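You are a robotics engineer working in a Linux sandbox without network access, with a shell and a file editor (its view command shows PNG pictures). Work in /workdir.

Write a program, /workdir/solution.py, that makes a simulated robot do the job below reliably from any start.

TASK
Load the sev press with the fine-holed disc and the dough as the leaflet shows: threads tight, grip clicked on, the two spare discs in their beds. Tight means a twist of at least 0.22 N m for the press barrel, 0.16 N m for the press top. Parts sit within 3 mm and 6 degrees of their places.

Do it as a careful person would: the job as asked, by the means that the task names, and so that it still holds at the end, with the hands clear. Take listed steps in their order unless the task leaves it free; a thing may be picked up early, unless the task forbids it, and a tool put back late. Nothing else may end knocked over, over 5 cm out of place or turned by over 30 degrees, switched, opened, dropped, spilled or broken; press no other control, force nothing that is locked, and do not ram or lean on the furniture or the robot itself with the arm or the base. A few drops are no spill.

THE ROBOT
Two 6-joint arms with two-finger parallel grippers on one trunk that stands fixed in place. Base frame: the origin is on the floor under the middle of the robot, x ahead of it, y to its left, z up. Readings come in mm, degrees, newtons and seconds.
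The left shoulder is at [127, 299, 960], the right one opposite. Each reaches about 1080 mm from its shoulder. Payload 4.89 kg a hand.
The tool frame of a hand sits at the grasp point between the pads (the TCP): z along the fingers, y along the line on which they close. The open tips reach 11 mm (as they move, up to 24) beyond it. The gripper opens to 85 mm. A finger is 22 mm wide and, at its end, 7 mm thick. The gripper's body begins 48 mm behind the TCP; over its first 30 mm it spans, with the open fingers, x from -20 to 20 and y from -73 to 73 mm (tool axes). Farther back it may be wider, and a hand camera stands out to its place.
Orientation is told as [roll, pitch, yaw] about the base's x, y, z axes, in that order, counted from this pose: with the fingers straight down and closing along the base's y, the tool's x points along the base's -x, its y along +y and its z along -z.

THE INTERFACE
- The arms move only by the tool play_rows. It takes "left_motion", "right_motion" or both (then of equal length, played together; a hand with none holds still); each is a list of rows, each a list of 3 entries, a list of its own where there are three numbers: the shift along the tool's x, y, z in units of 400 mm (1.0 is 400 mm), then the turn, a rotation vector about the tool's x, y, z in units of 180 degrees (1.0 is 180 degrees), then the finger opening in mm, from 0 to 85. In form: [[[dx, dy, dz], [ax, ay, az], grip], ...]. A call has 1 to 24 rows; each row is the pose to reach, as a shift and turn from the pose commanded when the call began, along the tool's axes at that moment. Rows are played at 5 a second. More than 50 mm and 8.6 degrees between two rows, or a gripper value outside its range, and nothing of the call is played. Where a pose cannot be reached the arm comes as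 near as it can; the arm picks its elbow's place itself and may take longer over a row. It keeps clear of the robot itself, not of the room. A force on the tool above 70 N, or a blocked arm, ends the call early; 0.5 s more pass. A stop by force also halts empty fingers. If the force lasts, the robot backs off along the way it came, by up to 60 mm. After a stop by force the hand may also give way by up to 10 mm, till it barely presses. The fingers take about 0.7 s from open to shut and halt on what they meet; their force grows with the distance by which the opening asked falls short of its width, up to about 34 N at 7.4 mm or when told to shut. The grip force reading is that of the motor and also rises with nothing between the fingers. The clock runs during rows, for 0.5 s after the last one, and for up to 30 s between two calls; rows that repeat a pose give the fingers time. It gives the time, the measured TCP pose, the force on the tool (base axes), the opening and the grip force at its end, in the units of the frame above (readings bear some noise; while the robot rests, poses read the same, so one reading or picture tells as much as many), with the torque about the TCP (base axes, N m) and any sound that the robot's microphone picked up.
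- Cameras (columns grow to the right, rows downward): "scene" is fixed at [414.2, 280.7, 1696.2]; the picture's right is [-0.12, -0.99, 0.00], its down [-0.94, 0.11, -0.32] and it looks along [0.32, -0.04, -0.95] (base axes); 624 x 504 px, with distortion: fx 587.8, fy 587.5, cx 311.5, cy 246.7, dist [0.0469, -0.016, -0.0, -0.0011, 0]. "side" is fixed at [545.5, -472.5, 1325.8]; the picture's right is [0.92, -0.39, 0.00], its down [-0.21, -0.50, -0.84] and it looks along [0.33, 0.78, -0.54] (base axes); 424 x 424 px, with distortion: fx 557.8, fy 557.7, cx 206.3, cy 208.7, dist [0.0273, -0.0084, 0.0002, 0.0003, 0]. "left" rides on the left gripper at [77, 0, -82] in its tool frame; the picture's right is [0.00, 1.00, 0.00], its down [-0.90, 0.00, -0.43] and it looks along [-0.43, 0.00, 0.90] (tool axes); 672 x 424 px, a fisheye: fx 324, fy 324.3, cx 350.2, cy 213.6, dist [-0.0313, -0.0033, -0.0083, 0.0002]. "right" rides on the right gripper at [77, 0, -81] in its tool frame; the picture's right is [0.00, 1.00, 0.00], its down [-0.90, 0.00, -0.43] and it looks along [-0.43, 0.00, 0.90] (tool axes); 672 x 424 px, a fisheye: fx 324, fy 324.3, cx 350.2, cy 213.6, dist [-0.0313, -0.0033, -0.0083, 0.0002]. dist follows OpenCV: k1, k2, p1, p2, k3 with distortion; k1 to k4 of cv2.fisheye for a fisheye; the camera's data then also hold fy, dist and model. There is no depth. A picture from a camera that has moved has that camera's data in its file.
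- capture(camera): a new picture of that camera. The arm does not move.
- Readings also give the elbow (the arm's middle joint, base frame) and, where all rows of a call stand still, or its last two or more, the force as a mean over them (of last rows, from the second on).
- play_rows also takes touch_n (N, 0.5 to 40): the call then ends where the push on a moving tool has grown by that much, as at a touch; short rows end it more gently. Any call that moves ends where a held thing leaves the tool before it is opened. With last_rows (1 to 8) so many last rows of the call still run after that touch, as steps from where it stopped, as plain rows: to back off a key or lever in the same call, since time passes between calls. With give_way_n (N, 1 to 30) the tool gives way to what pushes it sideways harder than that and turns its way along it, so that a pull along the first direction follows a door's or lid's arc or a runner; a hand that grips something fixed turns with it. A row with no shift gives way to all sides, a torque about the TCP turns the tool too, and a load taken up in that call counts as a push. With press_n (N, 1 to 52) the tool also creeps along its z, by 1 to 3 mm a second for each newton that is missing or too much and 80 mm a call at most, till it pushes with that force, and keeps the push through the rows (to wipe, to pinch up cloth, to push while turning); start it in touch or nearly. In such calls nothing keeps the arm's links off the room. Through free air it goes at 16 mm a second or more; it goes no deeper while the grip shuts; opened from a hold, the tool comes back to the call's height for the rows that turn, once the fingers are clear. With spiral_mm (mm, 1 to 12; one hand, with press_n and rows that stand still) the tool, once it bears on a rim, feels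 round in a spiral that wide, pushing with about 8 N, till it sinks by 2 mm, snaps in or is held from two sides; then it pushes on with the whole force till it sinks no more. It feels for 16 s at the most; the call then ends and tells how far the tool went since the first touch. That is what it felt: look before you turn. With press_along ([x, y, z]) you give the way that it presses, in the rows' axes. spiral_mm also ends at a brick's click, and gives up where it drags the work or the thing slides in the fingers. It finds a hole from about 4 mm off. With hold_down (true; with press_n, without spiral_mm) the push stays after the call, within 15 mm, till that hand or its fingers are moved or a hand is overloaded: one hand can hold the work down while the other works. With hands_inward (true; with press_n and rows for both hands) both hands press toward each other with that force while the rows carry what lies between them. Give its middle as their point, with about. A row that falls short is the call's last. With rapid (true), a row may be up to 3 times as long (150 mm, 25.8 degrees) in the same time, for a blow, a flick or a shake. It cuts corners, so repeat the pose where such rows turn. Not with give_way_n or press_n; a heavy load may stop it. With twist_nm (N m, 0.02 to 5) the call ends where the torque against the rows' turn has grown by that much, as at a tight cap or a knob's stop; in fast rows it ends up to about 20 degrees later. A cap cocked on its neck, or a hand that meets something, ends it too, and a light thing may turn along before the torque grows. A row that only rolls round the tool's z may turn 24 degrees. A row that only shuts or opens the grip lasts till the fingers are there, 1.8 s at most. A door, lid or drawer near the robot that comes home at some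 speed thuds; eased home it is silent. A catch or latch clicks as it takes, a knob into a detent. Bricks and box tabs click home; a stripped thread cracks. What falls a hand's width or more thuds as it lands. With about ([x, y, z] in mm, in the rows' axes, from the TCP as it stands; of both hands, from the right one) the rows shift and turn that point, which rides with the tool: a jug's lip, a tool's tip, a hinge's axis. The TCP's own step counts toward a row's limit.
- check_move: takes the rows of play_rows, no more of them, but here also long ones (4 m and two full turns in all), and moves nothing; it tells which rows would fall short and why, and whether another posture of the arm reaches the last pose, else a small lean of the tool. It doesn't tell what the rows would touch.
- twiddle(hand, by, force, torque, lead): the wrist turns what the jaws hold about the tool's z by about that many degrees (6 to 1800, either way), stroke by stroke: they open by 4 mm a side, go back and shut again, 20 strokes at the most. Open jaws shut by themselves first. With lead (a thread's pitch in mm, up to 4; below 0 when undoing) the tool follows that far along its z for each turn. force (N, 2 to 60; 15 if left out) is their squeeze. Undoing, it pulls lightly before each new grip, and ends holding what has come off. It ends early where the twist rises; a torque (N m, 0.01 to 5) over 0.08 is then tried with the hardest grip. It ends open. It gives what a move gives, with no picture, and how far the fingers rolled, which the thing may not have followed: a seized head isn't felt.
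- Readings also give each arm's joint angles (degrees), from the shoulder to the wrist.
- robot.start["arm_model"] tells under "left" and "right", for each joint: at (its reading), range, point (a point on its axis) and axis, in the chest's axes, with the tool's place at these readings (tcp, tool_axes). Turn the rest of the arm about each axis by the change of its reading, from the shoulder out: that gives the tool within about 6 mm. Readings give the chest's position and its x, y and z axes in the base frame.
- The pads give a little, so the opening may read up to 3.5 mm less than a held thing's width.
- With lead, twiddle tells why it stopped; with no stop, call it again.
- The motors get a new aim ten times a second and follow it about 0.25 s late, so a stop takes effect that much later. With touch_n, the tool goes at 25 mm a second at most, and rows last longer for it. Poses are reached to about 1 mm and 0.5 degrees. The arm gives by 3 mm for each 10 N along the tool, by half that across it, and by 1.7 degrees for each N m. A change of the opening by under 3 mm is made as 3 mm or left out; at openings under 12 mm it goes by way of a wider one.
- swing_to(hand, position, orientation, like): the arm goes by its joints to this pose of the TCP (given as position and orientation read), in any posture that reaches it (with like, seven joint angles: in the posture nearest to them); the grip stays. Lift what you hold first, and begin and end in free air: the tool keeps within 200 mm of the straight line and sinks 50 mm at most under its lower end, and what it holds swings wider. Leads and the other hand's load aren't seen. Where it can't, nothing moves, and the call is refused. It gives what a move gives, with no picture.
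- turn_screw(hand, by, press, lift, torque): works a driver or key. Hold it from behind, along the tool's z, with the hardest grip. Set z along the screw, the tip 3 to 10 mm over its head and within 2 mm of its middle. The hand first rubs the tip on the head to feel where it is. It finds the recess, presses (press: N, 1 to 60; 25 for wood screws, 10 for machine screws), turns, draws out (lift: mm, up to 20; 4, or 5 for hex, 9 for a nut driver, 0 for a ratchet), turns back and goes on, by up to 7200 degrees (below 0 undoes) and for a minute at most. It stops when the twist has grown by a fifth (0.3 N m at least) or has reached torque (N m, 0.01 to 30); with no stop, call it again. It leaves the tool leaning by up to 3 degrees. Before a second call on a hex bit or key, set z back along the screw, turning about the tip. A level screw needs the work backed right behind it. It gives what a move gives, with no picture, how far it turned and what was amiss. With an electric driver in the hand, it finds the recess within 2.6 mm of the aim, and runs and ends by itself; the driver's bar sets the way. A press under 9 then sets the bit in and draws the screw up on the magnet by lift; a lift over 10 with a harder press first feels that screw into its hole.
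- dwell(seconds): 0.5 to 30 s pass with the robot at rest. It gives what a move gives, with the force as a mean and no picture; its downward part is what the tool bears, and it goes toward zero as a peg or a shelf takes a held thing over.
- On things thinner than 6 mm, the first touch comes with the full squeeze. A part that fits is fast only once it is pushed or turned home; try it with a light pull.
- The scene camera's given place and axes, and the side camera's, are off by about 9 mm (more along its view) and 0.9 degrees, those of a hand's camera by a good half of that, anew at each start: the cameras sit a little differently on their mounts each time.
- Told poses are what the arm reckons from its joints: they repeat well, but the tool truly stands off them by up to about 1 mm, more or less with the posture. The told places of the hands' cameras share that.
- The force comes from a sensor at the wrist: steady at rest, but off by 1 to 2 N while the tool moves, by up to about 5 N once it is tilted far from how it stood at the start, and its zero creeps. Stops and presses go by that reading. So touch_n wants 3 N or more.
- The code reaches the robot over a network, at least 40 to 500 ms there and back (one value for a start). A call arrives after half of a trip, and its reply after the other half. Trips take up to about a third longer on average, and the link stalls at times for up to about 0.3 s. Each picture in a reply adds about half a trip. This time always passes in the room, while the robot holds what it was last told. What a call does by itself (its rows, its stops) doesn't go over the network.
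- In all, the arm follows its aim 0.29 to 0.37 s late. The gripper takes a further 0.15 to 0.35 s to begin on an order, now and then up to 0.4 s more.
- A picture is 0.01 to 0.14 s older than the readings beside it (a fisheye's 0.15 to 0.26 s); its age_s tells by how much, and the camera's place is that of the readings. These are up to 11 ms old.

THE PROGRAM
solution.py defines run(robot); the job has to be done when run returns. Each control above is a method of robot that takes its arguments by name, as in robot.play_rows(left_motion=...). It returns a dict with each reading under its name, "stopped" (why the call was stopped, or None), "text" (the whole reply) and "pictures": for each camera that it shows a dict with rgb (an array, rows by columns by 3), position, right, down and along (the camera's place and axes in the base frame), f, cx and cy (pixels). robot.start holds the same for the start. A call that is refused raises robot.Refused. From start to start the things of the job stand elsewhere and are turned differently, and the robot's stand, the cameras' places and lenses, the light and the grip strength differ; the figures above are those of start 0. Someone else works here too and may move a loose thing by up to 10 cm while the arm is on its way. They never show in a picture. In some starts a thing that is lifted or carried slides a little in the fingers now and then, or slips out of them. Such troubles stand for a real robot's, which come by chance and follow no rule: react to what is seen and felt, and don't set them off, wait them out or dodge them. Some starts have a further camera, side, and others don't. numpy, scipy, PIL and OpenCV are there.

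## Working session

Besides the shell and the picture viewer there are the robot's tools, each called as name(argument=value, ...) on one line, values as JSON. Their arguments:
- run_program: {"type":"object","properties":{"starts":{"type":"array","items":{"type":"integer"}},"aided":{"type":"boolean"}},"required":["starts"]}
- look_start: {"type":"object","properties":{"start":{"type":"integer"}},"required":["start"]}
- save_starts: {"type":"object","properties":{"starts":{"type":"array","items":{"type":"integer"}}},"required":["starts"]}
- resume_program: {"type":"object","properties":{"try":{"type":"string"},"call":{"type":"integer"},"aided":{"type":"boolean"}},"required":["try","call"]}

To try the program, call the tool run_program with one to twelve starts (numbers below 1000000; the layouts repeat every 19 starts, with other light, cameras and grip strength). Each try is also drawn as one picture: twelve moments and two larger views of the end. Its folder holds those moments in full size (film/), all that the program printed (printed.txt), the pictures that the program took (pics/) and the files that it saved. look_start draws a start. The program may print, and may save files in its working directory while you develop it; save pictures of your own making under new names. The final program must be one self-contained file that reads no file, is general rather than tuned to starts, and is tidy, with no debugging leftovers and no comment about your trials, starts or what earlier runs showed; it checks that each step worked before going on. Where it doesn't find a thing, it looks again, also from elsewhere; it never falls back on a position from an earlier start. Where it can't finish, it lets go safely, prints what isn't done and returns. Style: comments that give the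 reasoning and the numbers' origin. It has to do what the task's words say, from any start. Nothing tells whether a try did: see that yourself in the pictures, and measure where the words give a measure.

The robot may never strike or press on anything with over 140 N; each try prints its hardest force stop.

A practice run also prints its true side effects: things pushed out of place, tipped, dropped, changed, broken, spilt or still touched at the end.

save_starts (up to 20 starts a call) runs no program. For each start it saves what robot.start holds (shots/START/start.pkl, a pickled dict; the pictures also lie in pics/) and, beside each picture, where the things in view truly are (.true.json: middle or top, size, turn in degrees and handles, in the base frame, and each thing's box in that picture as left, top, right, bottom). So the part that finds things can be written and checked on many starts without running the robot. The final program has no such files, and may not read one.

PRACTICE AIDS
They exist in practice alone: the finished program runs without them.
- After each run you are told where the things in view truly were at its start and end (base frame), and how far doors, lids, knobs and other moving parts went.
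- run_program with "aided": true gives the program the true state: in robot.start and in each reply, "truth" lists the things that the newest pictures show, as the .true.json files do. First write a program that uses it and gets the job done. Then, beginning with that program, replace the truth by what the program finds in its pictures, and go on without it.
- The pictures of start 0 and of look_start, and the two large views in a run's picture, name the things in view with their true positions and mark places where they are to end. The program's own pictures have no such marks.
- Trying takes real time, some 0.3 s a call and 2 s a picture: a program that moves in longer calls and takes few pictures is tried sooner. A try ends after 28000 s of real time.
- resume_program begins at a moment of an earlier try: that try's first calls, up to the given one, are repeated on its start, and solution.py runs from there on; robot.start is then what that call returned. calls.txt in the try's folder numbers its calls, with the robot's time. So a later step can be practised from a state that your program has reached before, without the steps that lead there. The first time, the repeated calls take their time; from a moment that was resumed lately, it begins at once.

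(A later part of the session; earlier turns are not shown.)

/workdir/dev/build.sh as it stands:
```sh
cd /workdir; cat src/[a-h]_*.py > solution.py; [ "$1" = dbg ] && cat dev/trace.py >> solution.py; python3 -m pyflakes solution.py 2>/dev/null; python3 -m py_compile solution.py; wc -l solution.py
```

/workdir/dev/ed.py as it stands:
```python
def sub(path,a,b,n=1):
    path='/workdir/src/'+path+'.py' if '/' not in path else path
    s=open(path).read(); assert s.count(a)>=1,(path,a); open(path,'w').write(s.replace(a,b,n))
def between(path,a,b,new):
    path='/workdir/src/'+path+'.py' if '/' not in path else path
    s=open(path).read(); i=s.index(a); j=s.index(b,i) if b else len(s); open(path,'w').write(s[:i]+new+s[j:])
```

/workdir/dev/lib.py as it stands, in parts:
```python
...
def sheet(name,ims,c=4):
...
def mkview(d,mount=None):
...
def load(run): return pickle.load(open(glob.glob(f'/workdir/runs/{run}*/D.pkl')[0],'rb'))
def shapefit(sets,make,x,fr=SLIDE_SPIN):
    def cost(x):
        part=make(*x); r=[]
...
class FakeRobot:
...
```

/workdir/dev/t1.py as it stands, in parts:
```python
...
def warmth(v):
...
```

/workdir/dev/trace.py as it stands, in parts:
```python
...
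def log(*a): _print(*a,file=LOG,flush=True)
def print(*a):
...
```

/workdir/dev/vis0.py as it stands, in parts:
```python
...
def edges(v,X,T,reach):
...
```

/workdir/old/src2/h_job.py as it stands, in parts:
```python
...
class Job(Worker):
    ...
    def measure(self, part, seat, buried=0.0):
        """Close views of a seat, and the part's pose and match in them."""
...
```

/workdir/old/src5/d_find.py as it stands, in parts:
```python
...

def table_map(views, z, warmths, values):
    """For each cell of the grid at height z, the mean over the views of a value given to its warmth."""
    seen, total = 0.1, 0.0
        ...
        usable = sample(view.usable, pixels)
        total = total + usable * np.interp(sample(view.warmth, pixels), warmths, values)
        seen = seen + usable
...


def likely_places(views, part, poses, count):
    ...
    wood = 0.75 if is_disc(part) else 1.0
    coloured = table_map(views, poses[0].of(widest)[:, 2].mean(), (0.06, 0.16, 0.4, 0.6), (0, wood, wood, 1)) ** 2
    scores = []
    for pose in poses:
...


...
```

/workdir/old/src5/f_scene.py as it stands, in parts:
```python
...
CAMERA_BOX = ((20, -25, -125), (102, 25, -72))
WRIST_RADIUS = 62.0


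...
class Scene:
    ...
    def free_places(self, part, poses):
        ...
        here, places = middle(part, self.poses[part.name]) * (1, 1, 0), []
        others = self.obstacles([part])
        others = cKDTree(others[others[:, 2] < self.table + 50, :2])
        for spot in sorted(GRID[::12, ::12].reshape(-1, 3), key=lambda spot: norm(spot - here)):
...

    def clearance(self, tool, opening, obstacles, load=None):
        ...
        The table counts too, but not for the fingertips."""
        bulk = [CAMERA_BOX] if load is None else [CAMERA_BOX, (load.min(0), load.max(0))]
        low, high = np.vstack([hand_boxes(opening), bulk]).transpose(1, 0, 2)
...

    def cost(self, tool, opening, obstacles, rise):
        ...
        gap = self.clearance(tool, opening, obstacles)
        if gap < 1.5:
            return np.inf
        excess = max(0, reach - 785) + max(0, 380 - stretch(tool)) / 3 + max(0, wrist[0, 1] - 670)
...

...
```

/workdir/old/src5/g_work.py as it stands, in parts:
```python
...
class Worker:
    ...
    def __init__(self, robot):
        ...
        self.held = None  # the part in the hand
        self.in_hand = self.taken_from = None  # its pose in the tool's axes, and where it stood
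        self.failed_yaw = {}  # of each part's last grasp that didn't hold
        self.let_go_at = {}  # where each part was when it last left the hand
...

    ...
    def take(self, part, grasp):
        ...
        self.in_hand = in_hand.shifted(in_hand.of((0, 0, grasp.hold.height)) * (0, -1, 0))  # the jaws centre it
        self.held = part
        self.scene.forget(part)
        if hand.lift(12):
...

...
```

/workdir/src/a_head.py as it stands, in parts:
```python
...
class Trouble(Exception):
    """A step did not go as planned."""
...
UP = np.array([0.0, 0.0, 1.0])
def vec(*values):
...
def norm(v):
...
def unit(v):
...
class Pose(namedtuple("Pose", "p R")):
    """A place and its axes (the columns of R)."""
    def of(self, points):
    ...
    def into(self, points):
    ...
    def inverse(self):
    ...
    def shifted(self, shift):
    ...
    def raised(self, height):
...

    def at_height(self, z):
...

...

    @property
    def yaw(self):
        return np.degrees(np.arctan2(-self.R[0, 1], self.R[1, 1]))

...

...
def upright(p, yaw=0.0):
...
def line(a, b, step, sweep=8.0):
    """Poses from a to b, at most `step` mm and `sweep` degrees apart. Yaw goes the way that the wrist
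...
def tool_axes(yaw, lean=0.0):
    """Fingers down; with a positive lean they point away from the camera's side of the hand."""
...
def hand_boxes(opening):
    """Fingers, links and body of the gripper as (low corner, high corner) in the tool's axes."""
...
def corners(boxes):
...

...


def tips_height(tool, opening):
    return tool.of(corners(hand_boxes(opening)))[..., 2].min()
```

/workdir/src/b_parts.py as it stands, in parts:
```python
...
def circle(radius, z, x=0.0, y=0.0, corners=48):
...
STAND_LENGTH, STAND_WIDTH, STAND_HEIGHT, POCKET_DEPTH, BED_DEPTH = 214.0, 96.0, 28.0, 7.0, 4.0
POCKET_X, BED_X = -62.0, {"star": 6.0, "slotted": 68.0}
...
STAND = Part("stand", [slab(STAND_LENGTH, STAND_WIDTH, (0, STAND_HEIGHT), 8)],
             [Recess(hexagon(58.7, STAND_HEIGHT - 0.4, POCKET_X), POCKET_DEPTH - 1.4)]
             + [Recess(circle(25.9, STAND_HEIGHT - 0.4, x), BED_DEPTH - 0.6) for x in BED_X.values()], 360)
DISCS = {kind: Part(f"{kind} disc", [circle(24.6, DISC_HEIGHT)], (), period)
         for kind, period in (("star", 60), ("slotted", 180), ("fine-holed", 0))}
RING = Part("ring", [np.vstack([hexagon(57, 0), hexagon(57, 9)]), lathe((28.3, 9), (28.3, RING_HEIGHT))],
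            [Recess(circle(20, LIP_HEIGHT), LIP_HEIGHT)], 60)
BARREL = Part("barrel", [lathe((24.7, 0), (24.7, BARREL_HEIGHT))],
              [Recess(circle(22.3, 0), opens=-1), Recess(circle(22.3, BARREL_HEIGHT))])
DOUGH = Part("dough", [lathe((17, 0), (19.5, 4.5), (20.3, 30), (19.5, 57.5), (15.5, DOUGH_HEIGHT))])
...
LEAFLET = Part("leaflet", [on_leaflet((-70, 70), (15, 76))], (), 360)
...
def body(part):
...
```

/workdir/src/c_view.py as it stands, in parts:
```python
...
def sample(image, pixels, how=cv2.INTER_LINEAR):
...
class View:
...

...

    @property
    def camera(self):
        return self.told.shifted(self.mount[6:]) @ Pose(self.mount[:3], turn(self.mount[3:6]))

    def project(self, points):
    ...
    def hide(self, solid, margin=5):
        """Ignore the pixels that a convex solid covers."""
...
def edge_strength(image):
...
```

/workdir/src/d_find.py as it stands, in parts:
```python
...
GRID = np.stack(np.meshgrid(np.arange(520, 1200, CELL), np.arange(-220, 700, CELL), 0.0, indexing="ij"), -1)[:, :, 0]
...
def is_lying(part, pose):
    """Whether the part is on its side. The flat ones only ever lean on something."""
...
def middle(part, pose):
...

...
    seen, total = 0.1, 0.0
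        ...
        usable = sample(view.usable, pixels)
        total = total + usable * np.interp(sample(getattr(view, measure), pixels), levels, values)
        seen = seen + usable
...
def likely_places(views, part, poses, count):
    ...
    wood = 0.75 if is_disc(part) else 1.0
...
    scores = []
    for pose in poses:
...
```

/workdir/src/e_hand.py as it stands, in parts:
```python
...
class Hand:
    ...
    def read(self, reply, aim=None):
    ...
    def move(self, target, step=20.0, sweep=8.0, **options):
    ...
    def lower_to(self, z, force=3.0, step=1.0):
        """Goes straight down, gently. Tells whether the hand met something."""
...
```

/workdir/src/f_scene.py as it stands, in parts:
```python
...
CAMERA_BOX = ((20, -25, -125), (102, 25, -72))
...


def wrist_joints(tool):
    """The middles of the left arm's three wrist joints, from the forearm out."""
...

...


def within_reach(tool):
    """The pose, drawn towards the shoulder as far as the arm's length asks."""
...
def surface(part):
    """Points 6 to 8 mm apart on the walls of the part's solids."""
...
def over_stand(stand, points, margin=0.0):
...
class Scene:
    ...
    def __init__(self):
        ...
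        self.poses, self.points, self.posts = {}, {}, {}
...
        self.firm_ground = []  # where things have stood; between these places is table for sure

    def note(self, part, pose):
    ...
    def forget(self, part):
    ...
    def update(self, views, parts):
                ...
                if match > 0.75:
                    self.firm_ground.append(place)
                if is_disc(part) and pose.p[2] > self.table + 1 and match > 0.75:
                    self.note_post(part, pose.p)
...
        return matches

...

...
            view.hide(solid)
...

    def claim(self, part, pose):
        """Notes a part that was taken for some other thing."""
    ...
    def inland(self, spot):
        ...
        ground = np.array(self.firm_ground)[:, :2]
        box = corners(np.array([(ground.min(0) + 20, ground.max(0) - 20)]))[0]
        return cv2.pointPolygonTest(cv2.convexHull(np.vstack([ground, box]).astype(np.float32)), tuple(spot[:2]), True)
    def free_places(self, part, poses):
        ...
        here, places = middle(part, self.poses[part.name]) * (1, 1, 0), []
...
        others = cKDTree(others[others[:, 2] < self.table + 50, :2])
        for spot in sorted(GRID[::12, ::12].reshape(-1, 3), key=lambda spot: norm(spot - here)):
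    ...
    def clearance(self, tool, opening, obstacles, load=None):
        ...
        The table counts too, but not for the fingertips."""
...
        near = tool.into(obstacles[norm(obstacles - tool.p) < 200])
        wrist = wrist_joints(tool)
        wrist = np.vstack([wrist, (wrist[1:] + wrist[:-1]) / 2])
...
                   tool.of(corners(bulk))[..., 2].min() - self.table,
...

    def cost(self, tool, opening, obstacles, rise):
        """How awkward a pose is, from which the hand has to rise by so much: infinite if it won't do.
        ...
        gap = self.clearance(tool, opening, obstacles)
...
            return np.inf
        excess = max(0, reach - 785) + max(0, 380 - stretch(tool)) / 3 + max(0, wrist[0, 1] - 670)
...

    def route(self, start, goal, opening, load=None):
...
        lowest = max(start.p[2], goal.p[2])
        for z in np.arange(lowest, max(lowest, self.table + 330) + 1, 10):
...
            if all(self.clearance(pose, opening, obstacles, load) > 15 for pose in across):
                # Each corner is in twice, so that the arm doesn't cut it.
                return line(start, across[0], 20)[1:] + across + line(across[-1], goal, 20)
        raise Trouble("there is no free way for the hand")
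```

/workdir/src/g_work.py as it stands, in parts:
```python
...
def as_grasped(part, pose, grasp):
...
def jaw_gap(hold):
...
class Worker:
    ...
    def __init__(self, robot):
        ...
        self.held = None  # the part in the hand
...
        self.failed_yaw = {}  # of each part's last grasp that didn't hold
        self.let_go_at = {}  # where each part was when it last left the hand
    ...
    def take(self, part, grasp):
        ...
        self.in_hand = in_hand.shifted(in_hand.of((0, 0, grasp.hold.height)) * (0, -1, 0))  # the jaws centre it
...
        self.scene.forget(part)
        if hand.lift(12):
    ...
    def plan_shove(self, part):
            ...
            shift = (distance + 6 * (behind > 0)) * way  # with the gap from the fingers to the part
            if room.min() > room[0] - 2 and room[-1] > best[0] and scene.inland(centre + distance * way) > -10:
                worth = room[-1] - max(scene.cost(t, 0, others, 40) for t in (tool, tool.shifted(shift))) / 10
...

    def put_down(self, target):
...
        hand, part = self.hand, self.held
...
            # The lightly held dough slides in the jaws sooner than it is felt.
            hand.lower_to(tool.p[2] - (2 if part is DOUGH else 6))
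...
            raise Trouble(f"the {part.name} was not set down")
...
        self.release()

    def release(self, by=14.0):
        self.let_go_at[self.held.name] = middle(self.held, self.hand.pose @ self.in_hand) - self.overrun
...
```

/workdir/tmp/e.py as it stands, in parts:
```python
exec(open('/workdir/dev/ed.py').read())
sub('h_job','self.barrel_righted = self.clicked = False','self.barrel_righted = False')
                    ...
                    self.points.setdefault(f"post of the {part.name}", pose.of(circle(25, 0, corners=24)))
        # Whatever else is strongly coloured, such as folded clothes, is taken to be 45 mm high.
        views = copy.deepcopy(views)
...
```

View /workdir/tmp/v.png

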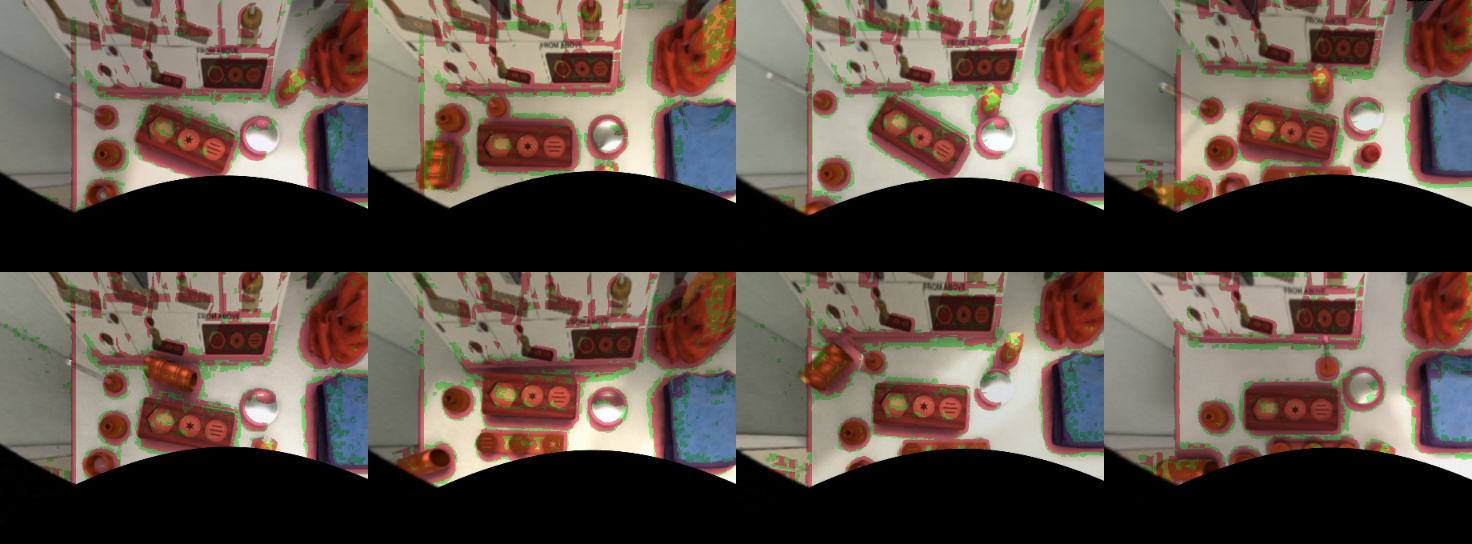

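```bash
cd /workdir && cat > tmp/p.py <<'E'
exec(open('dev/ed.py').read())
sub('f_scene','''WRIST_RADIUS = 62.0
''','''WRIST_RADII = vec(80, 62, 62, 62, 62)  # round the wrist's three joints, and halfway between them
FOREARM_GAP = 85.0  # at 70, the arm takes itself to be in collision and lurches into another posture
''')
sub('f_scene','''def within_reach(tool):''','''def forearm_gap(tool):
    """From the open gripper to the axis of the first wrist joint, whose housing ends 67 mm from its middle."""
    first, second, _ = wrist_joints(tool)
    return gap_to(hand_boxes(85), tool.into(np.linspace(first, first + 67 * unit(first - second), 6)))


def within_reach(tool):''')
sub('a_head','''def tips_height(''','''def gap_to(boxes, points):
    low, high = boxes.transpose(1, 0, 2)
    return norm(points[:, None] - np.clip(points[:, None], low, high)).min(initial=np.inf)


def tips_height(''')
between('f_scene','''        bulk = [CAMERA_BOX] if''','''    def cost(''','''        bulk = np.array([CAMERA_BOX] if load is None else [CAMERA_BOX, (load.min(0), load.max(0))], float)
        near = tool.into(obstacles[norm(obstacles - tool.p) < 200])
        wrist = wrist_joints(tool)
        wrist = np.vstack([wrist, (wrist[1:] + wrist[:-1]) / 2])
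        return min(gap_to(np.vstack([hand_boxes(opening), bulk]), near),
                   (norm(obstacles[::3, None] - wrist) - WRIST_RADII).min(initial=np.inf),
                   tool.of(corners(bulk))[..., 2].min() - self.table,
                   (wrist[:, 2] - WRIST_RADII).min() - self.table)

''')
sub('f_scene','''        if gap < 1.5:
''','''        if gap < 1.5 or forearm_gap(tool) < FOREARM_GAP:
''')
between('f_scene','''    def route(''',None,'''    def route(self, start, goal, opening, load=None):
        """Up, across and down, at the least height that leaves 15 mm of room. A leaning hand that would
        pass too near the forearm goes across upright."""
        obstacles, stops = self.obstacles(), [start, goal]
        if min(map(forearm_gap, line(start, goal, 28))) < FOREARM_GAP - 5:
            stops[1:1] = [Pose(stop.p, tool_axes(stop.yaw)) for stop in stops]
        way = [pose for leg in zip(stops, stops[1:]) for pose in line(*leg, 28)]
        lowest = max(start.p[2], goal.p[2])
        for z in np.arange(lowest, max(lowest, self.table + 330) + 1, 10):
            across = [within_reach(pose.at_height(z)) for pose in way]
            if all(self.clearance(pose, opening, obstacles, load) > 15 for pose in across):
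                # Each corner is in twice, so that the arm doesn't cut it.
                return line(start, across[0], 20)[1:] + across + line(across[-1], goal, 20)
        raise Trouble("there is no free way for the hand")


''')
# edges on the table
sub('d_find','''def table_map(views, z, warmths, values):
    """For each cell of the grid at height z, the mean over the views of a value given to its warmth."""''','''def table_map(views, z, measure, levels, values):
    """For each cell of the grid at height z, the mean over the views of a value given to that measure."""''')
sub('d_find','np.interp(sample(view.warmth, pixels), warmths, values)','np.interp(sample(getattr(view, measure), pixels), levels, values)')
sub('d_find','''    coloured = table_map(views, poses[0].of(widest)[:, 2].mean(), (0.06, 0.16, 0.4, 0.6), (0, wood, wood, 1)) ** 2
''','''    z = poses[0].of(widest)[:, 2].mean()
    coloured = table_map(views, z, "warmth", (0.06, 0.16, 0.4, 0.6), (0, wood, wood, 1)) ** 2
''')
sub('c_view','''    @property
    def camera(self):''','''    @functools.cached_property
    def contrast(self):
        """The steepest relative change of colour near each pixel."""
        return ndimage.maximum_filter(edge_strength(np.log(self.rgb + 20)), 7)

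    @property
    def camera(self):''')
between('f_scene','''        # Whatever else is strongly''','''    def claim(''','''        self.note_others(copy.deepcopy(views), [solid for _, solid in claimed] + [self.points["stand"]])
        return matches

    def note_others(self, views, known):
        """Whatever else is strongly coloured, such as folded clothes, is taken to be 45 mm high. Pale things,
        such as a saucer, show by their edges only; nothing is set down on those."""
        def cells(height, measure, levels, values):
            return GRID[::4, ::4][table_map(views, self.table + height, measure, levels, values)[::4, ::4] > 0.8]

        for view, solid in itertools.product(views, known):
            view.hide(solid)
        coloured = cells(25, "warmth", (-0.5, -0.4, 0.5, 0.6), (1, 0, 0, 1))
        self.points["other things"] = np.vstack([coloured + (self.table + z) * UP for z in (15, 30, 45)])
        for view, solid in itertools.product(views, known):
            view.hide(solid, margin=14)  # with its shadow
        self.edges = cells(5, "contrast", (0.025, 0.035), (0, 1))  # a bare table stays under 0.02

''')
sub('f_scene','''        self.firm_ground = []''','''        self.edges = np.zeros((0, 3))
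        self.firm_ground = []''')
sub('f_scene','''        others = self.obstacles([part])
        others = cKDTree''','''        others = np.vstack([self.obstacles([part]), self.edges[[self.inland(edge) > 0 for edge in self.edges]]])
        others = cKDTree''')
between('g_work','''    def put_down(''','''    def release(''','''    def put_down(self, target):
        """The hand takes the pose that was planned, even if the part has slid since: no other is known to
        have room. A part that is set down a little askew settles by itself."""
        hand, part = self.hand, self.held
        self.carry(target @ self.as_taken.inverse() @ self.in_hand, 22)
        left_to_go = hand.pose.of(self.load())[:, 2].min() - target.of(body(part))[:, 2].min()
        tool = hand.aim.raised(-left_to_go)
        if not hand.move(tool.raised(7), step=5, touch_n=5):
            # The lightly held dough slides in the jaws sooner than it is felt.
            hand.lower_to(tool.p[2] - (2 if part is DOUGH else 6))
        if not (hand.stopped or part is DOUGH) or not self.holding():
            raise Trouble(f"the {part.name} was not set down")
        self.scene.note(part, target.shifted((hand.pose.of(self.in_hand.p) - target.p) * (1, 1, 0)))
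        self.release()

''')
sub('g_work','''        self.in_hand = self.taken_from = None  # its pose in the tool's axes, and where it stood
''','''        self.in_hand = self.as_taken = None  # its pose in the tool's axes, now and at first
        self.taken_from = None  # where it stood
''')
sub('g_work','''        self.held = part
        self.scene.forget''','''        self.held, self.as_taken = part, self.in_hand
        self.scene.forget''')
E
python3 tmp/p.py; sh dev/build.sh dbg; cat > dev/t9.py <<'E'
# offline: plan the barrel's stand-up and flip on every layout
exec(open('dev/lib.py').read())
import os
R=pickle.load(open('tmp/R.pkl','rb')); ims=[]
for k in sorted(R):
    D=pickle.load(open(R[k],'rb')); d0=[x for x in D if x['step']!='finding the stand'][0]
    views=[mkview(d,d0['mount'].copy()) for d in D[:4]]
    J=Job(FakeRobot(d0)); S=J.scene; f=f'tmp/scene{k}.pkl'
    if os.path.exists(f) and len(sys.argv)<2: S.__dict__.update(pickle.load(open(f,'rb')))
    else:
        S.table=d0['poses']['stand'][0][2]; S.note(STAND,Pose(*d0['poses']['stand'])); S.update(views,[*J.loose,LEAFLET]); pickle.dump(S.__dict__,open(f,'wb'))
    for d in DISCS.values(): S.forget(d)
    S.note(RING,J.in_stand(POCKET_X,POCKET_DEPTH))
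    im=np.maximum(*[sample(v.rgb*v.usable[...,None],v.project(GRID+S.table*UP)) for v in views[:2]])[...,::-1].astype(np.uint8).copy()
    for e in S.edges: cv2.circle(im,(int((e[1]+220)/2),int((e[0]-520)/2)),1,(0,200,0) if S.inland(e)>0 else (255,0,0),-1)
    ims.append(cv2.resize(im[::-1,::-1][60:],None,fx=.65,fy=.65))
    out=[]
    def tip(part,grasps,targets):
        g,t=J.plan(part,grasps,targets,60); pose=S.poses[part.name]; a=J.tool_for(part,pose,g); b=t@as_grasped(part,pose,g).inverse()@a
        ob=S.obstacles([part]); o=jaw_gap(g.hold)
        out.append('%s c%.0f/%.0f g%.0f/%.0f f%.0f/%.0f d%.0f'%(g[1:3],S.cost(a,o,ob,45),S.cost(b,o,ob,60),S.clearance(a,o,ob),S.clearance(b,o,ob),forearm_gap(a),forearm_gap(b),norm((middle(part,t)-middle(part,pose))[:2]))); S.note(part,t)
    J.tip_over=tip
    try:
        if is_lying(BARREL,S.poses['barrel']): J.stand_up(BARREL)
        else: out.append('stands')
        J.lay_down(BARREL); J.stand_up(BARREL,[True])
    except Trouble as e: out.append('!!!! '+str(e))
    print(k,' | '.join(out),flush=True)
sheet('tmp/v.png',ims,5)
E
time python3 dev/t9.py new
```

```text
1911 solution.py
0 (180, -45) c35/35 g44/50 f122/159 d93 | (0, 45) c35/35 g54/25 f159/135 d0 | (0, 30) c29/46 g19/43 f154/98 d0
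1 (180, 30) c26/46 g47/37 f171/98 d103 | (0, 45) c35/35 g59/27 f162/133 d24 | (0, 30) c26/45 g47/47 f157/106 d0
2 (180, -45) c39/35 g21/53 f93/159 d93 | (0, 45) c35/39 g57/18 f159/116 d24 | (0, 30) c27/46 g47/34 f188/98 d24
3 (180, -45) c38/35 g41/54 f91/162 d51 | (0, 45) c35/36 g59/21 f162/133 d24 | (0, 30) c26/45 g47/46 f157/106 d0
4 (0, 30) c27/45 g47/38 f129/108 d65 | (30, 45) c36/36 g59/25 f123/163 d24 | (0, 30) c27/45 g47/45 f133/109 d0
5 stands | (-30, -55) c42/31 g49/34 f108/193 d58 | (180, -30) c40/46 g10/20 f123/155 d54
6 (180, -45) c35/35 g51/54 f126/159 d80 | (0, 45) c35/36 g59/23 f159/135 d0 | (0, 30) c26/46 g47/49 f154/98 d0Traceback (most recent call last):
  File "/workdir/dev/t9.py", line 24, in <module>
    if is_lying(BARREL,S.poses['barrel']): J.stand_up(BARREL)
                       ~~~~~~~^^^^^^^^^^
KeyError: 'barrel'

real	2m21.230s
user	2m17.431s
sys	0m2.336s
```

View /workdir/tmp/v.png

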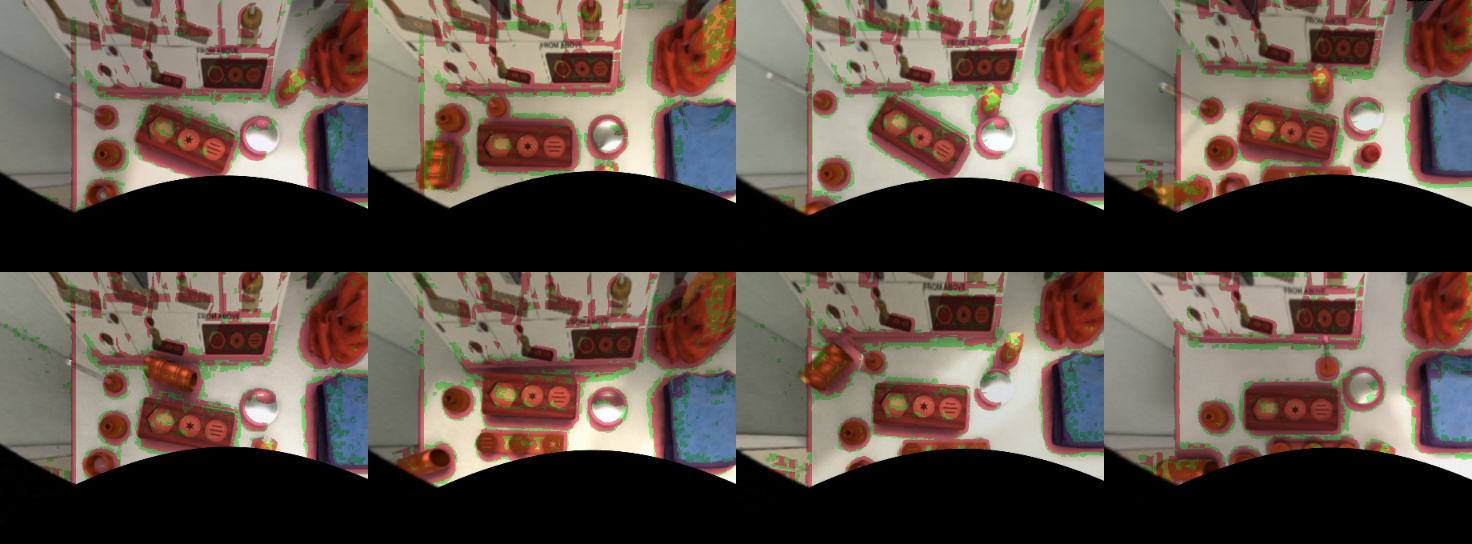

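```bash
cd /workdir && grep -n "> update\|look_closely\|PRINT\|=====" runs/068_start45/log.txt | cut -c1-220 | head -16; python3 - <<'E'
s=open('dev/t9.py').read()
s=s.replace("    out=[]\n","    out=[]\n    if 'barrel' not in S.poses: out.append('UNSEEN'); S.note(BARREL,Pose(*[d for d in D if 'barrel' in d['poses']][0]['poses']['barrel']))\n")
open('dev/t9.py','w').write(s)
E
python3 dev/t9.py | tail -12
```

```text
3:===== finding the stand t=3
27:   > update  [4] [10] -> top 1.00 grip 1.00 dough 0.96 slotted 0.94 fine-ho 0.91 star di 0.91 plunger 0.89 leaflet 0.88 ring 0.85 10.5s
56:===== star disc into its bed t=76
110:===== slotted disc into its bed t=148
148:===== ring into the stand t=190
234:PRINT ring into the stand: the ring does not go in
251:PRINT ring into the stand: the ring is not in its place
279:===== fine-holed disc into the ring t=340
314:===== barrel into the ring t=380
328:   > update  [4] [5] -> grip 1.00 top 0.99 dough 0.99 barrel 0.89 plunger 0.87 5.0s
350:   > look_closely  barrel [622.5 520.7 764.2] -> (0.97 <[630.3 572.3 764.2] y-98.2 t90.0>) 9.3s
430:===== barrel screwed tight t=544
478:===== dough into the barrel t=660
510:===== plunger into the barrel t=702
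541:===== plunger down onto the dough t=742
558:===== top over the rod t=766
7 UNSEEN | (0, -45) c46/35 g12/30 f86/160 d186 | (0, 45) c35/39 g33/19 f160/107 d48 | (0, 30) c29/46 g36/41 f187/97 d24
8 (0, 30) c39/49 g11/33 f100/191 d3 | (30, 45) c36/39 g41/17 f116/135 d260 | (0, 30) c26/46 g41/41 f154/98 d0
9 (180, 30) c26/45 g47/41 f178/165 d102 | (30, 45) c36/36 g59/26 f121/117 d0 | (0, 30) c27/45 g47/46 f186/109 d0
10 (180, 30) c27/44 g32/33 f186/138 d131 | !!!! there is no room to take the barrel
11 (180, 30) c28/46 g47/49 f188/99 d78 | !!!! there is no room to take the barrel
12 (180, -45) c37/37 g36/23 f87/129 d58 | (30, 45) c36/38 g26/32 f129/114 d24 | (0, 30) c27/46 g25/54 f191/94 d24
13 stands | (0, 45) c35/36 g59/24 f169/158 d35 | (0, 30) c27/46 g25/35 f134/97 d0
14 (180, -30) c26/47 g45/20 f131/103 d104 | (30, 45) c36/47 g35/17 f118/141 d0 | (0, 30) c49/46 g6/44 f148/99 d0
15 (0, -45) c40/36 g54/30 f206/196 d33 | (-30, 45) c36/38 g30/20 f196/167 d281 | (0, 30) c27/46 g25/36 f132/99 d34
16 (180, -45) c37/35 g29/28 f105/155 d167 | !!!! there is no room to take the barrel
17 (0, 30) c29/46 g42/35 f100/99 d134 | (-60, -60) c46/31 g40/20 f99/100 d215 | (180, -30) c29/46 g29/20 f185/158 d34
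18 (180, -30) c27/47 g33/19 f125/161 d75 | (150, -60) c48/28 g47/47 f209/187 d24 | (180, -30) c31/47 g34/19 f121/161 d24
```

View /workdir/tmp/v.png

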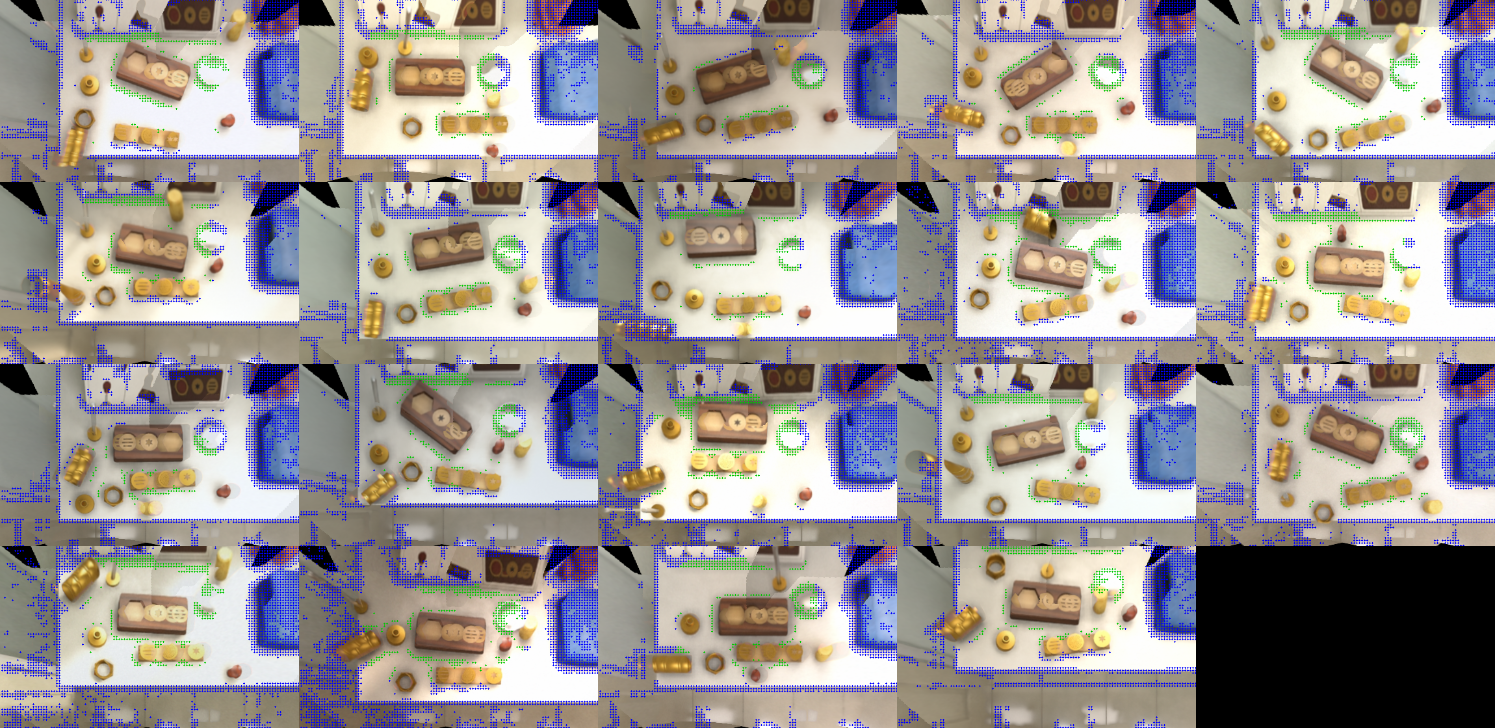

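```bash
cd /workdir && cat > tmp/p.py <<'E'
exec(open('dev/ed.py').read())
between('f_scene','''        others = np.vstack([self.obstacles([part]), self.edges''','''        return places''','''        others = self.obstacles([part])
        others, edges = cKDTree(others[others[:, 2] < self.table + 50, :2]), cKDTree(self.edges[:, :2])
        poses = [pose.shifted(-middle(part, pose) * (1, 1, 0)) for pose in poses]
        outlines = [pose.of(surface(part))[:, :2] for pose in poses]
        for spot in sorted(GRID[::8, ::8].reshape(-1, 3), key=lambda spot: norm(spot - here)):
            inland = self.inland(spot)
            if inland < 8 or over_stand(self.poses["stand"], spot) or len(places) > 300:
                continue
            for pose, outline in zip(poses, outlines + spot[:2]):
                if others.query(outline)[0].min() > 16 and edges.query(outline)[0].min() > 4:
                    places.append((0.05 * norm(spot - here) + 0.2 * max(0, 40 - inland), pose.shifted(spot)))
''')
E
python3 tmp/p.py; sed -i 's/^    try:$/    import time; t0=time.time()\n    try:/; s/print(k,/print(k,"%.0fs"%(time.time()-t0),/' dev/t9.py; python3 dev/t9.py
```

```text
0 12s (180, -45) c35/36 g44/48 f122/123 d70 | (30, 45) c36/35 g52/28 f123/134 d36 | (0, 30) c26/45 g26/43 f156/108 d23
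1 15s (180, 30) c26/46 g47/34 f171/97 d46 | (0, 45) c35/35 g38/27 f163/133 d82 | (0, 30) c26/45 g47/41 f158/106 d0
2 12s (180, -45) c39/35 g21/54 f93/163 d66 | (0, 45) c35/39 g59/20 f163/187 d36 | (0, 30) c28/46 g27/34 f113/98 d16
3 9s (180, -45) c38/35 g41/54 f91/163 d43 | (0, 45) c35/36 g59/24 f163/133 d16 | (0, 30) c26/45 g47/47 f158/106 d0
4 22s (0, 30) c27/45 g47/38 f129/107 d60 | (30, 45) c36/35 g59/25 f124/140 d80 | (0, 30) c26/45 g35/39 f149/169 d0
5 4s stands | (-30, -55) c42/32 g49/21 f108/110 d33 | (180, -30) c34/46 g15/20 f180/168 d0
6 15s (180, -45) c35/35 g51/54 f126/161 d70 | (0, 45) c35/35 g59/25 f161/134 d0 | (0, 30) c26/45 g47/52 f156/107 d16
7 12s UNSEEN | (0, -45) c46/36 g12/44 f86/127 d132 | (30, 45) c36/43 g46/14 f127/107 d32 | (0, 30) c28/46 g26/39 f187/97 d16
8 8s (0, 30) c39/48 g11/26 f100/218 d11 | (30, 45) c36/35 g39/25 f116/136 d258 | (0, 30) c26/46 g34/39 f153/99 d32
9 8s (180, -45) c35/35 g33/54 f121/161 d67 | (0, 45) c35/38 g59/21 f161/117 d45 | (0, 30) c27/46 g47/36 f187/99 d32
10 4s (180, 30) c27/46 g32/25 f186/98 d47 | !!!! there is no room to take the barrel
11 10s (180, 30) c28/46 g47/36 f188/98 d66 | (0, 45) c35/37 g54/31 f158/112 d36 | (0, 30) c28/46 g27/51 f188/99 d16
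12 14s (180, -45) c37/37 g36/30 f87/107 d49 | (-60, -60) c46/27 g59/24 f94/190 d32 | (180, -30) c27/47 g29/20 f127/122 d0
13 15s stands | (0, 45) c35/36 g59/25 f169/158 d35 | (0, 30) c27/46 g30/34 f134/97 d16
14 8s (180, -30) c26/47 g45/20 f131/108 d64 | (30, 45) c36/35 g32/26 f120/142 d102 | (0, 30) c26/45 g25/38 f146/172 d16
15 8s (0, -45) c40/35 g54/28 f206/153 d66 | (0, 45) c35/38 g33/20 f153/167 d213 | (0, 30) c27/46 g32/35 f132/99 d32
16 7s (180, -45) c37/35 g29/40 f105/165 d29 | (0, 45) c35/37 g44/21 f165/118 d136 | (0, 30) c27/45 g47/25 f186/166 d16
17 10s (0, 30) c29/46 g42/43 f100/99 d83 | (0, 45) c35/38 g59/18 f156/140 d58 | (0, 30) c26/46 g41/36 f148/99 d16
18 7s (180, -30) c27/46 g33/20 f125/164 d46 | (0, 45) c35/42 g49/20 f160/107 d36 | (180, -30) c30/46 g58/20 f187/164 d36
```

```bash
cd /workdir && cat > tmp/q.py <<'E'
exec(open('dev/lib.py').read())
R=pickle.load(open('tmp/R.pkl','rb'))
for k in sorted(R):
    D=pickle.load(open(R[k],'rb')); d0=[x for x in D if x['step']!='finding the stand'][0]
    J=Job(FakeRobot(d0)); S=J.scene; S.__dict__.update(pickle.load(open(f'tmp/scene{k}.pkl','rb')))
    if 'barrel' not in S.poses: continue
    for d in DISCS.values(): S.forget(d)
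    S.note(RING,J.in_stand(POCKET_X,POCKET_DEPTH))
    def tip(part,grasps,targets): print(k,len(targets)//2,sum(np.isfinite(p) for p,_ in targets)//2, sorted({(int(middle(part,t)[0]),int(middle(part,t)[1]),round(t.heading)) for p,t in targets}) if k==10 else '')
    J.tip_over=tip; J.lay_down(BARREL)
    if k==10: print({n:p.p.round().tolist() for n,p in S.poses.items()})
E
python3 tmp/q.py; grep -h "try_top" runs/0[4-7]*_start{10,29,48}/log.txt | head; grep -A3 "barrel into" runs/072_start48/log.txt | head -3; grep -h "> plan  barrel" runs/0[4-7]*_start{10,29,48}/log.txt
```

```text
0 194 167 
1 306 304 
2 78 75 
3 108 108 
4 301 289 
5 18 15 
6 179 179 
8 76 76 
9 38 35 
10 4 2 [(664, 340, -150), (664, 340, 30), (760, 36, -60), (760, 36, 120)]
{'stand': [825.0, 244.0, 740.0], 'dough': [633.0, 248.0, 740.0], 'top': [648.0, 437.0, 740.0], 'grip': [683.0, 19.0, 740.0], 'plunger': [861.0, 409.0, 740.0], 'ring': [825.0, 182.0, 761.0], 'barrel': [803.0, 426.0, 765.0], 'leaflet': [942.0, 95.0, 740.0]}
11 71 38 
12 304 249 
13 306 304 
14 124 104 
15 152 92 
16 32 18 
17 190 125 
18 218 109 grep: runs/0[4-7]*_start10/log.txt: No such file or directory
grep: runs/0[4-7]*_start10/log.txt: No such file or directory
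```

```bash
cd /workdir && cat > tmp/p.py <<'E'
exec(open('dev/ed.py').read())
sub('f_scene','self.firm_ground.append(place)','self.firm_ground += list(pose.of(body(part))[::6])')
sub('f_scene','if inland < 8 or','if inland < 20 or')
sub('f_scene','0.2 * max(0, 40 - inland)','0.25 * max(0, 60 - inland)')
sub('f_scene','others.query(outline)[0].min() > 16','others.query(outline)[0].min() > 13')
sub('f_scene','box = corners(np.array([(ground.min(0) + 20, ground.max(0) - 20)]))[0]','box = corners([np.array([ground.min(0) + 20, ground.max(0) - 20])])[0]')
sub('g_work','scene.inland(centre + distance * way) > -10','scene.inland(centre + distance * way) > 12')
E
python3 tmp/p.py; python3 dev/t9.py new; grep -h "try_top" runs/0[4-7]*/log.txt | head -3;  for f in runs/06[78]*/log.txt; do echo $f $(grep -c "> plan  barrel" $f); done
```

```text
0 17s (180, -45) c35/36 g44/54 f122/124 d58 | (30, 45) c36/35 g59/28 f124/134 d32 | (0, 30) c26/45 g26/47 f156/107 d16
1 14s (180, 30) c26/46 g47/35 f171/96 d31 | (0, 45) c35/35 g45/27 f165/132 d82 | (0, 30) c26/45 g47/34 f159/105 d0
2 21s (0, 30) c29/45 g28/48 f107/104 d33 | (30, 45) c36/37 g59/24 f128/109 d36 | (0, 30) c28/45 g42/41 f187/106 d16
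3 11s (180, -45) c38/35 g41/54 f91/168 d12 | (0, 45) c35/36 g59/24 f168/133 d36 | (0, 30) c26/45 g47/47 f158/106 d0
4 22s (0, 30) c27/44 g47/45 f129/130 d25 | (60, 45) c37/36 g59/25 f102/159 d16 | (0, 30) c27/44 g47/48 f134/132 d0
5 5s stands | (0, 45) c35/37 g59/22 f166/164 d89 | (0, 30) c27/46 g32/33 f133/99 d32
6 21s (180, -45) c35/36 g51/54 f126/124 d47 | (30, 45) c36/35 g59/29 f124/134 d16 | (0, 30) c26/45 g47/52 f156/107 d0
7 15s UNSEEN | (0, -45) c46/36 g12/41 f86/127 d118 | (-60, -60) c46/32 g44/19 f96/120 d64 | (0, 30) c28/46 g35/35 f187/97 d16
8 10s (0, 30) c39/48 g11/26 f100/218 d11 | (30, 45) c36/35 g39/26 f116/134 d262 | (0, 30) c26/46 g47/38 f156/98 d23
9 10s (180, -45) c35/35 g33/54 f121/165 d40 | (0, 45) c35/35 g59/30 f165/131 d36 | (0, 30) c26/46 g47/43 f161/97 d36
10 7s (180, 30) c27/46 g32/31 f186/98 d40 | (-60, -60) c46/71 g31/4 f98/186 d284 | (180, -45) c44/35 g14/38 f106/126 d138
11 11s (180, 30) c28/45 g47/49 f188/106 d9 | (30, 45) c36/37 g59/30 f125/110 d36 | (180, -45) c39/35 g30/54 f204/159 d0
12 12s (0, 30) c29/45 g28/52 f103/102 d14 | (-30, -55) c42/30 g52/29 f105/196 d66 | (180, -30) c27/47 g41/20 f127/124 d0
13 14s stands | (0, 45) c35/36 g59/25 f169/158 d35 | (0, 30) c27/46 g30/36 f134/97 d0
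14 8s (180, -30) c26/48 g45/20 f131/218 d36 | (30, 45) c36/35 g26/26 f122/142 d125 | (0, 30) c26/45 g25/38 f146/172 d16
15 9s (0, -45) c40/35 g54/30 f206/157 d12 | (0, 45) c35/38 g30/20 f157/167 d258 | (0, 30) c27/46 g32/39 f132/99 d16
16 9s (180, -45) c37/35 g29/52 f105/167 d11 | (0, 45) c35/37 g56/21 f167/118 d138 | (0, 30) c27/45 g47/25 f186/166 d16
17 13s (0, 30) c29/46 g42/45 f100/98 d62 | (0, 45) c35/37 g59/27 f159/111 d23 | (180, -55) c45/29 g61/77 f214/154 d16
18 8s (180, -30) c27/46 g33/20 f125/168 d15 | (0, 45) c35/42 g59/20 f163/107 d16 | (180, -30) c30/46 g58/20 f187/168 d0
[252] lift<try_top_on_barrel [737.1 451.5 889.4] [0.4 0.1 0.1] F [ 0.8  0.  -1.6] T -0.02 w 58.0 34.8  
[256] put_down<try_top_on_barrel [896.2 482.3 769.7] [-0.2 -0.1 19.7] F [ 0.7  0.5 -1.7] T 0.0 w 58.0 35.3  
   > try_top_on_barrel  -> None 0.7s
runs/067_start39/log.txt 5
runs/067_start41/log.txt 2
runs/067_start49/log.txt 4
runs/067_start56/log.txt 2
runs/068_start38/log.txt 4
runs/068_start40/log.txt 2
runs/068_start42/log.txt 3
runs/068_start43/log.txt 4
runs/068_start44/log.txt 4
runs/068_start45/log.txt 2
runs/068_start46/log.txt 4
runs/068_start47/log.txt 4
```

```bash
cd /workdir && sed -i 's/if inland < 20 or/if inland < 12 or/' src/f_scene.py && sh dev/build.sh dbg
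```

```text
1912 solution.py
```

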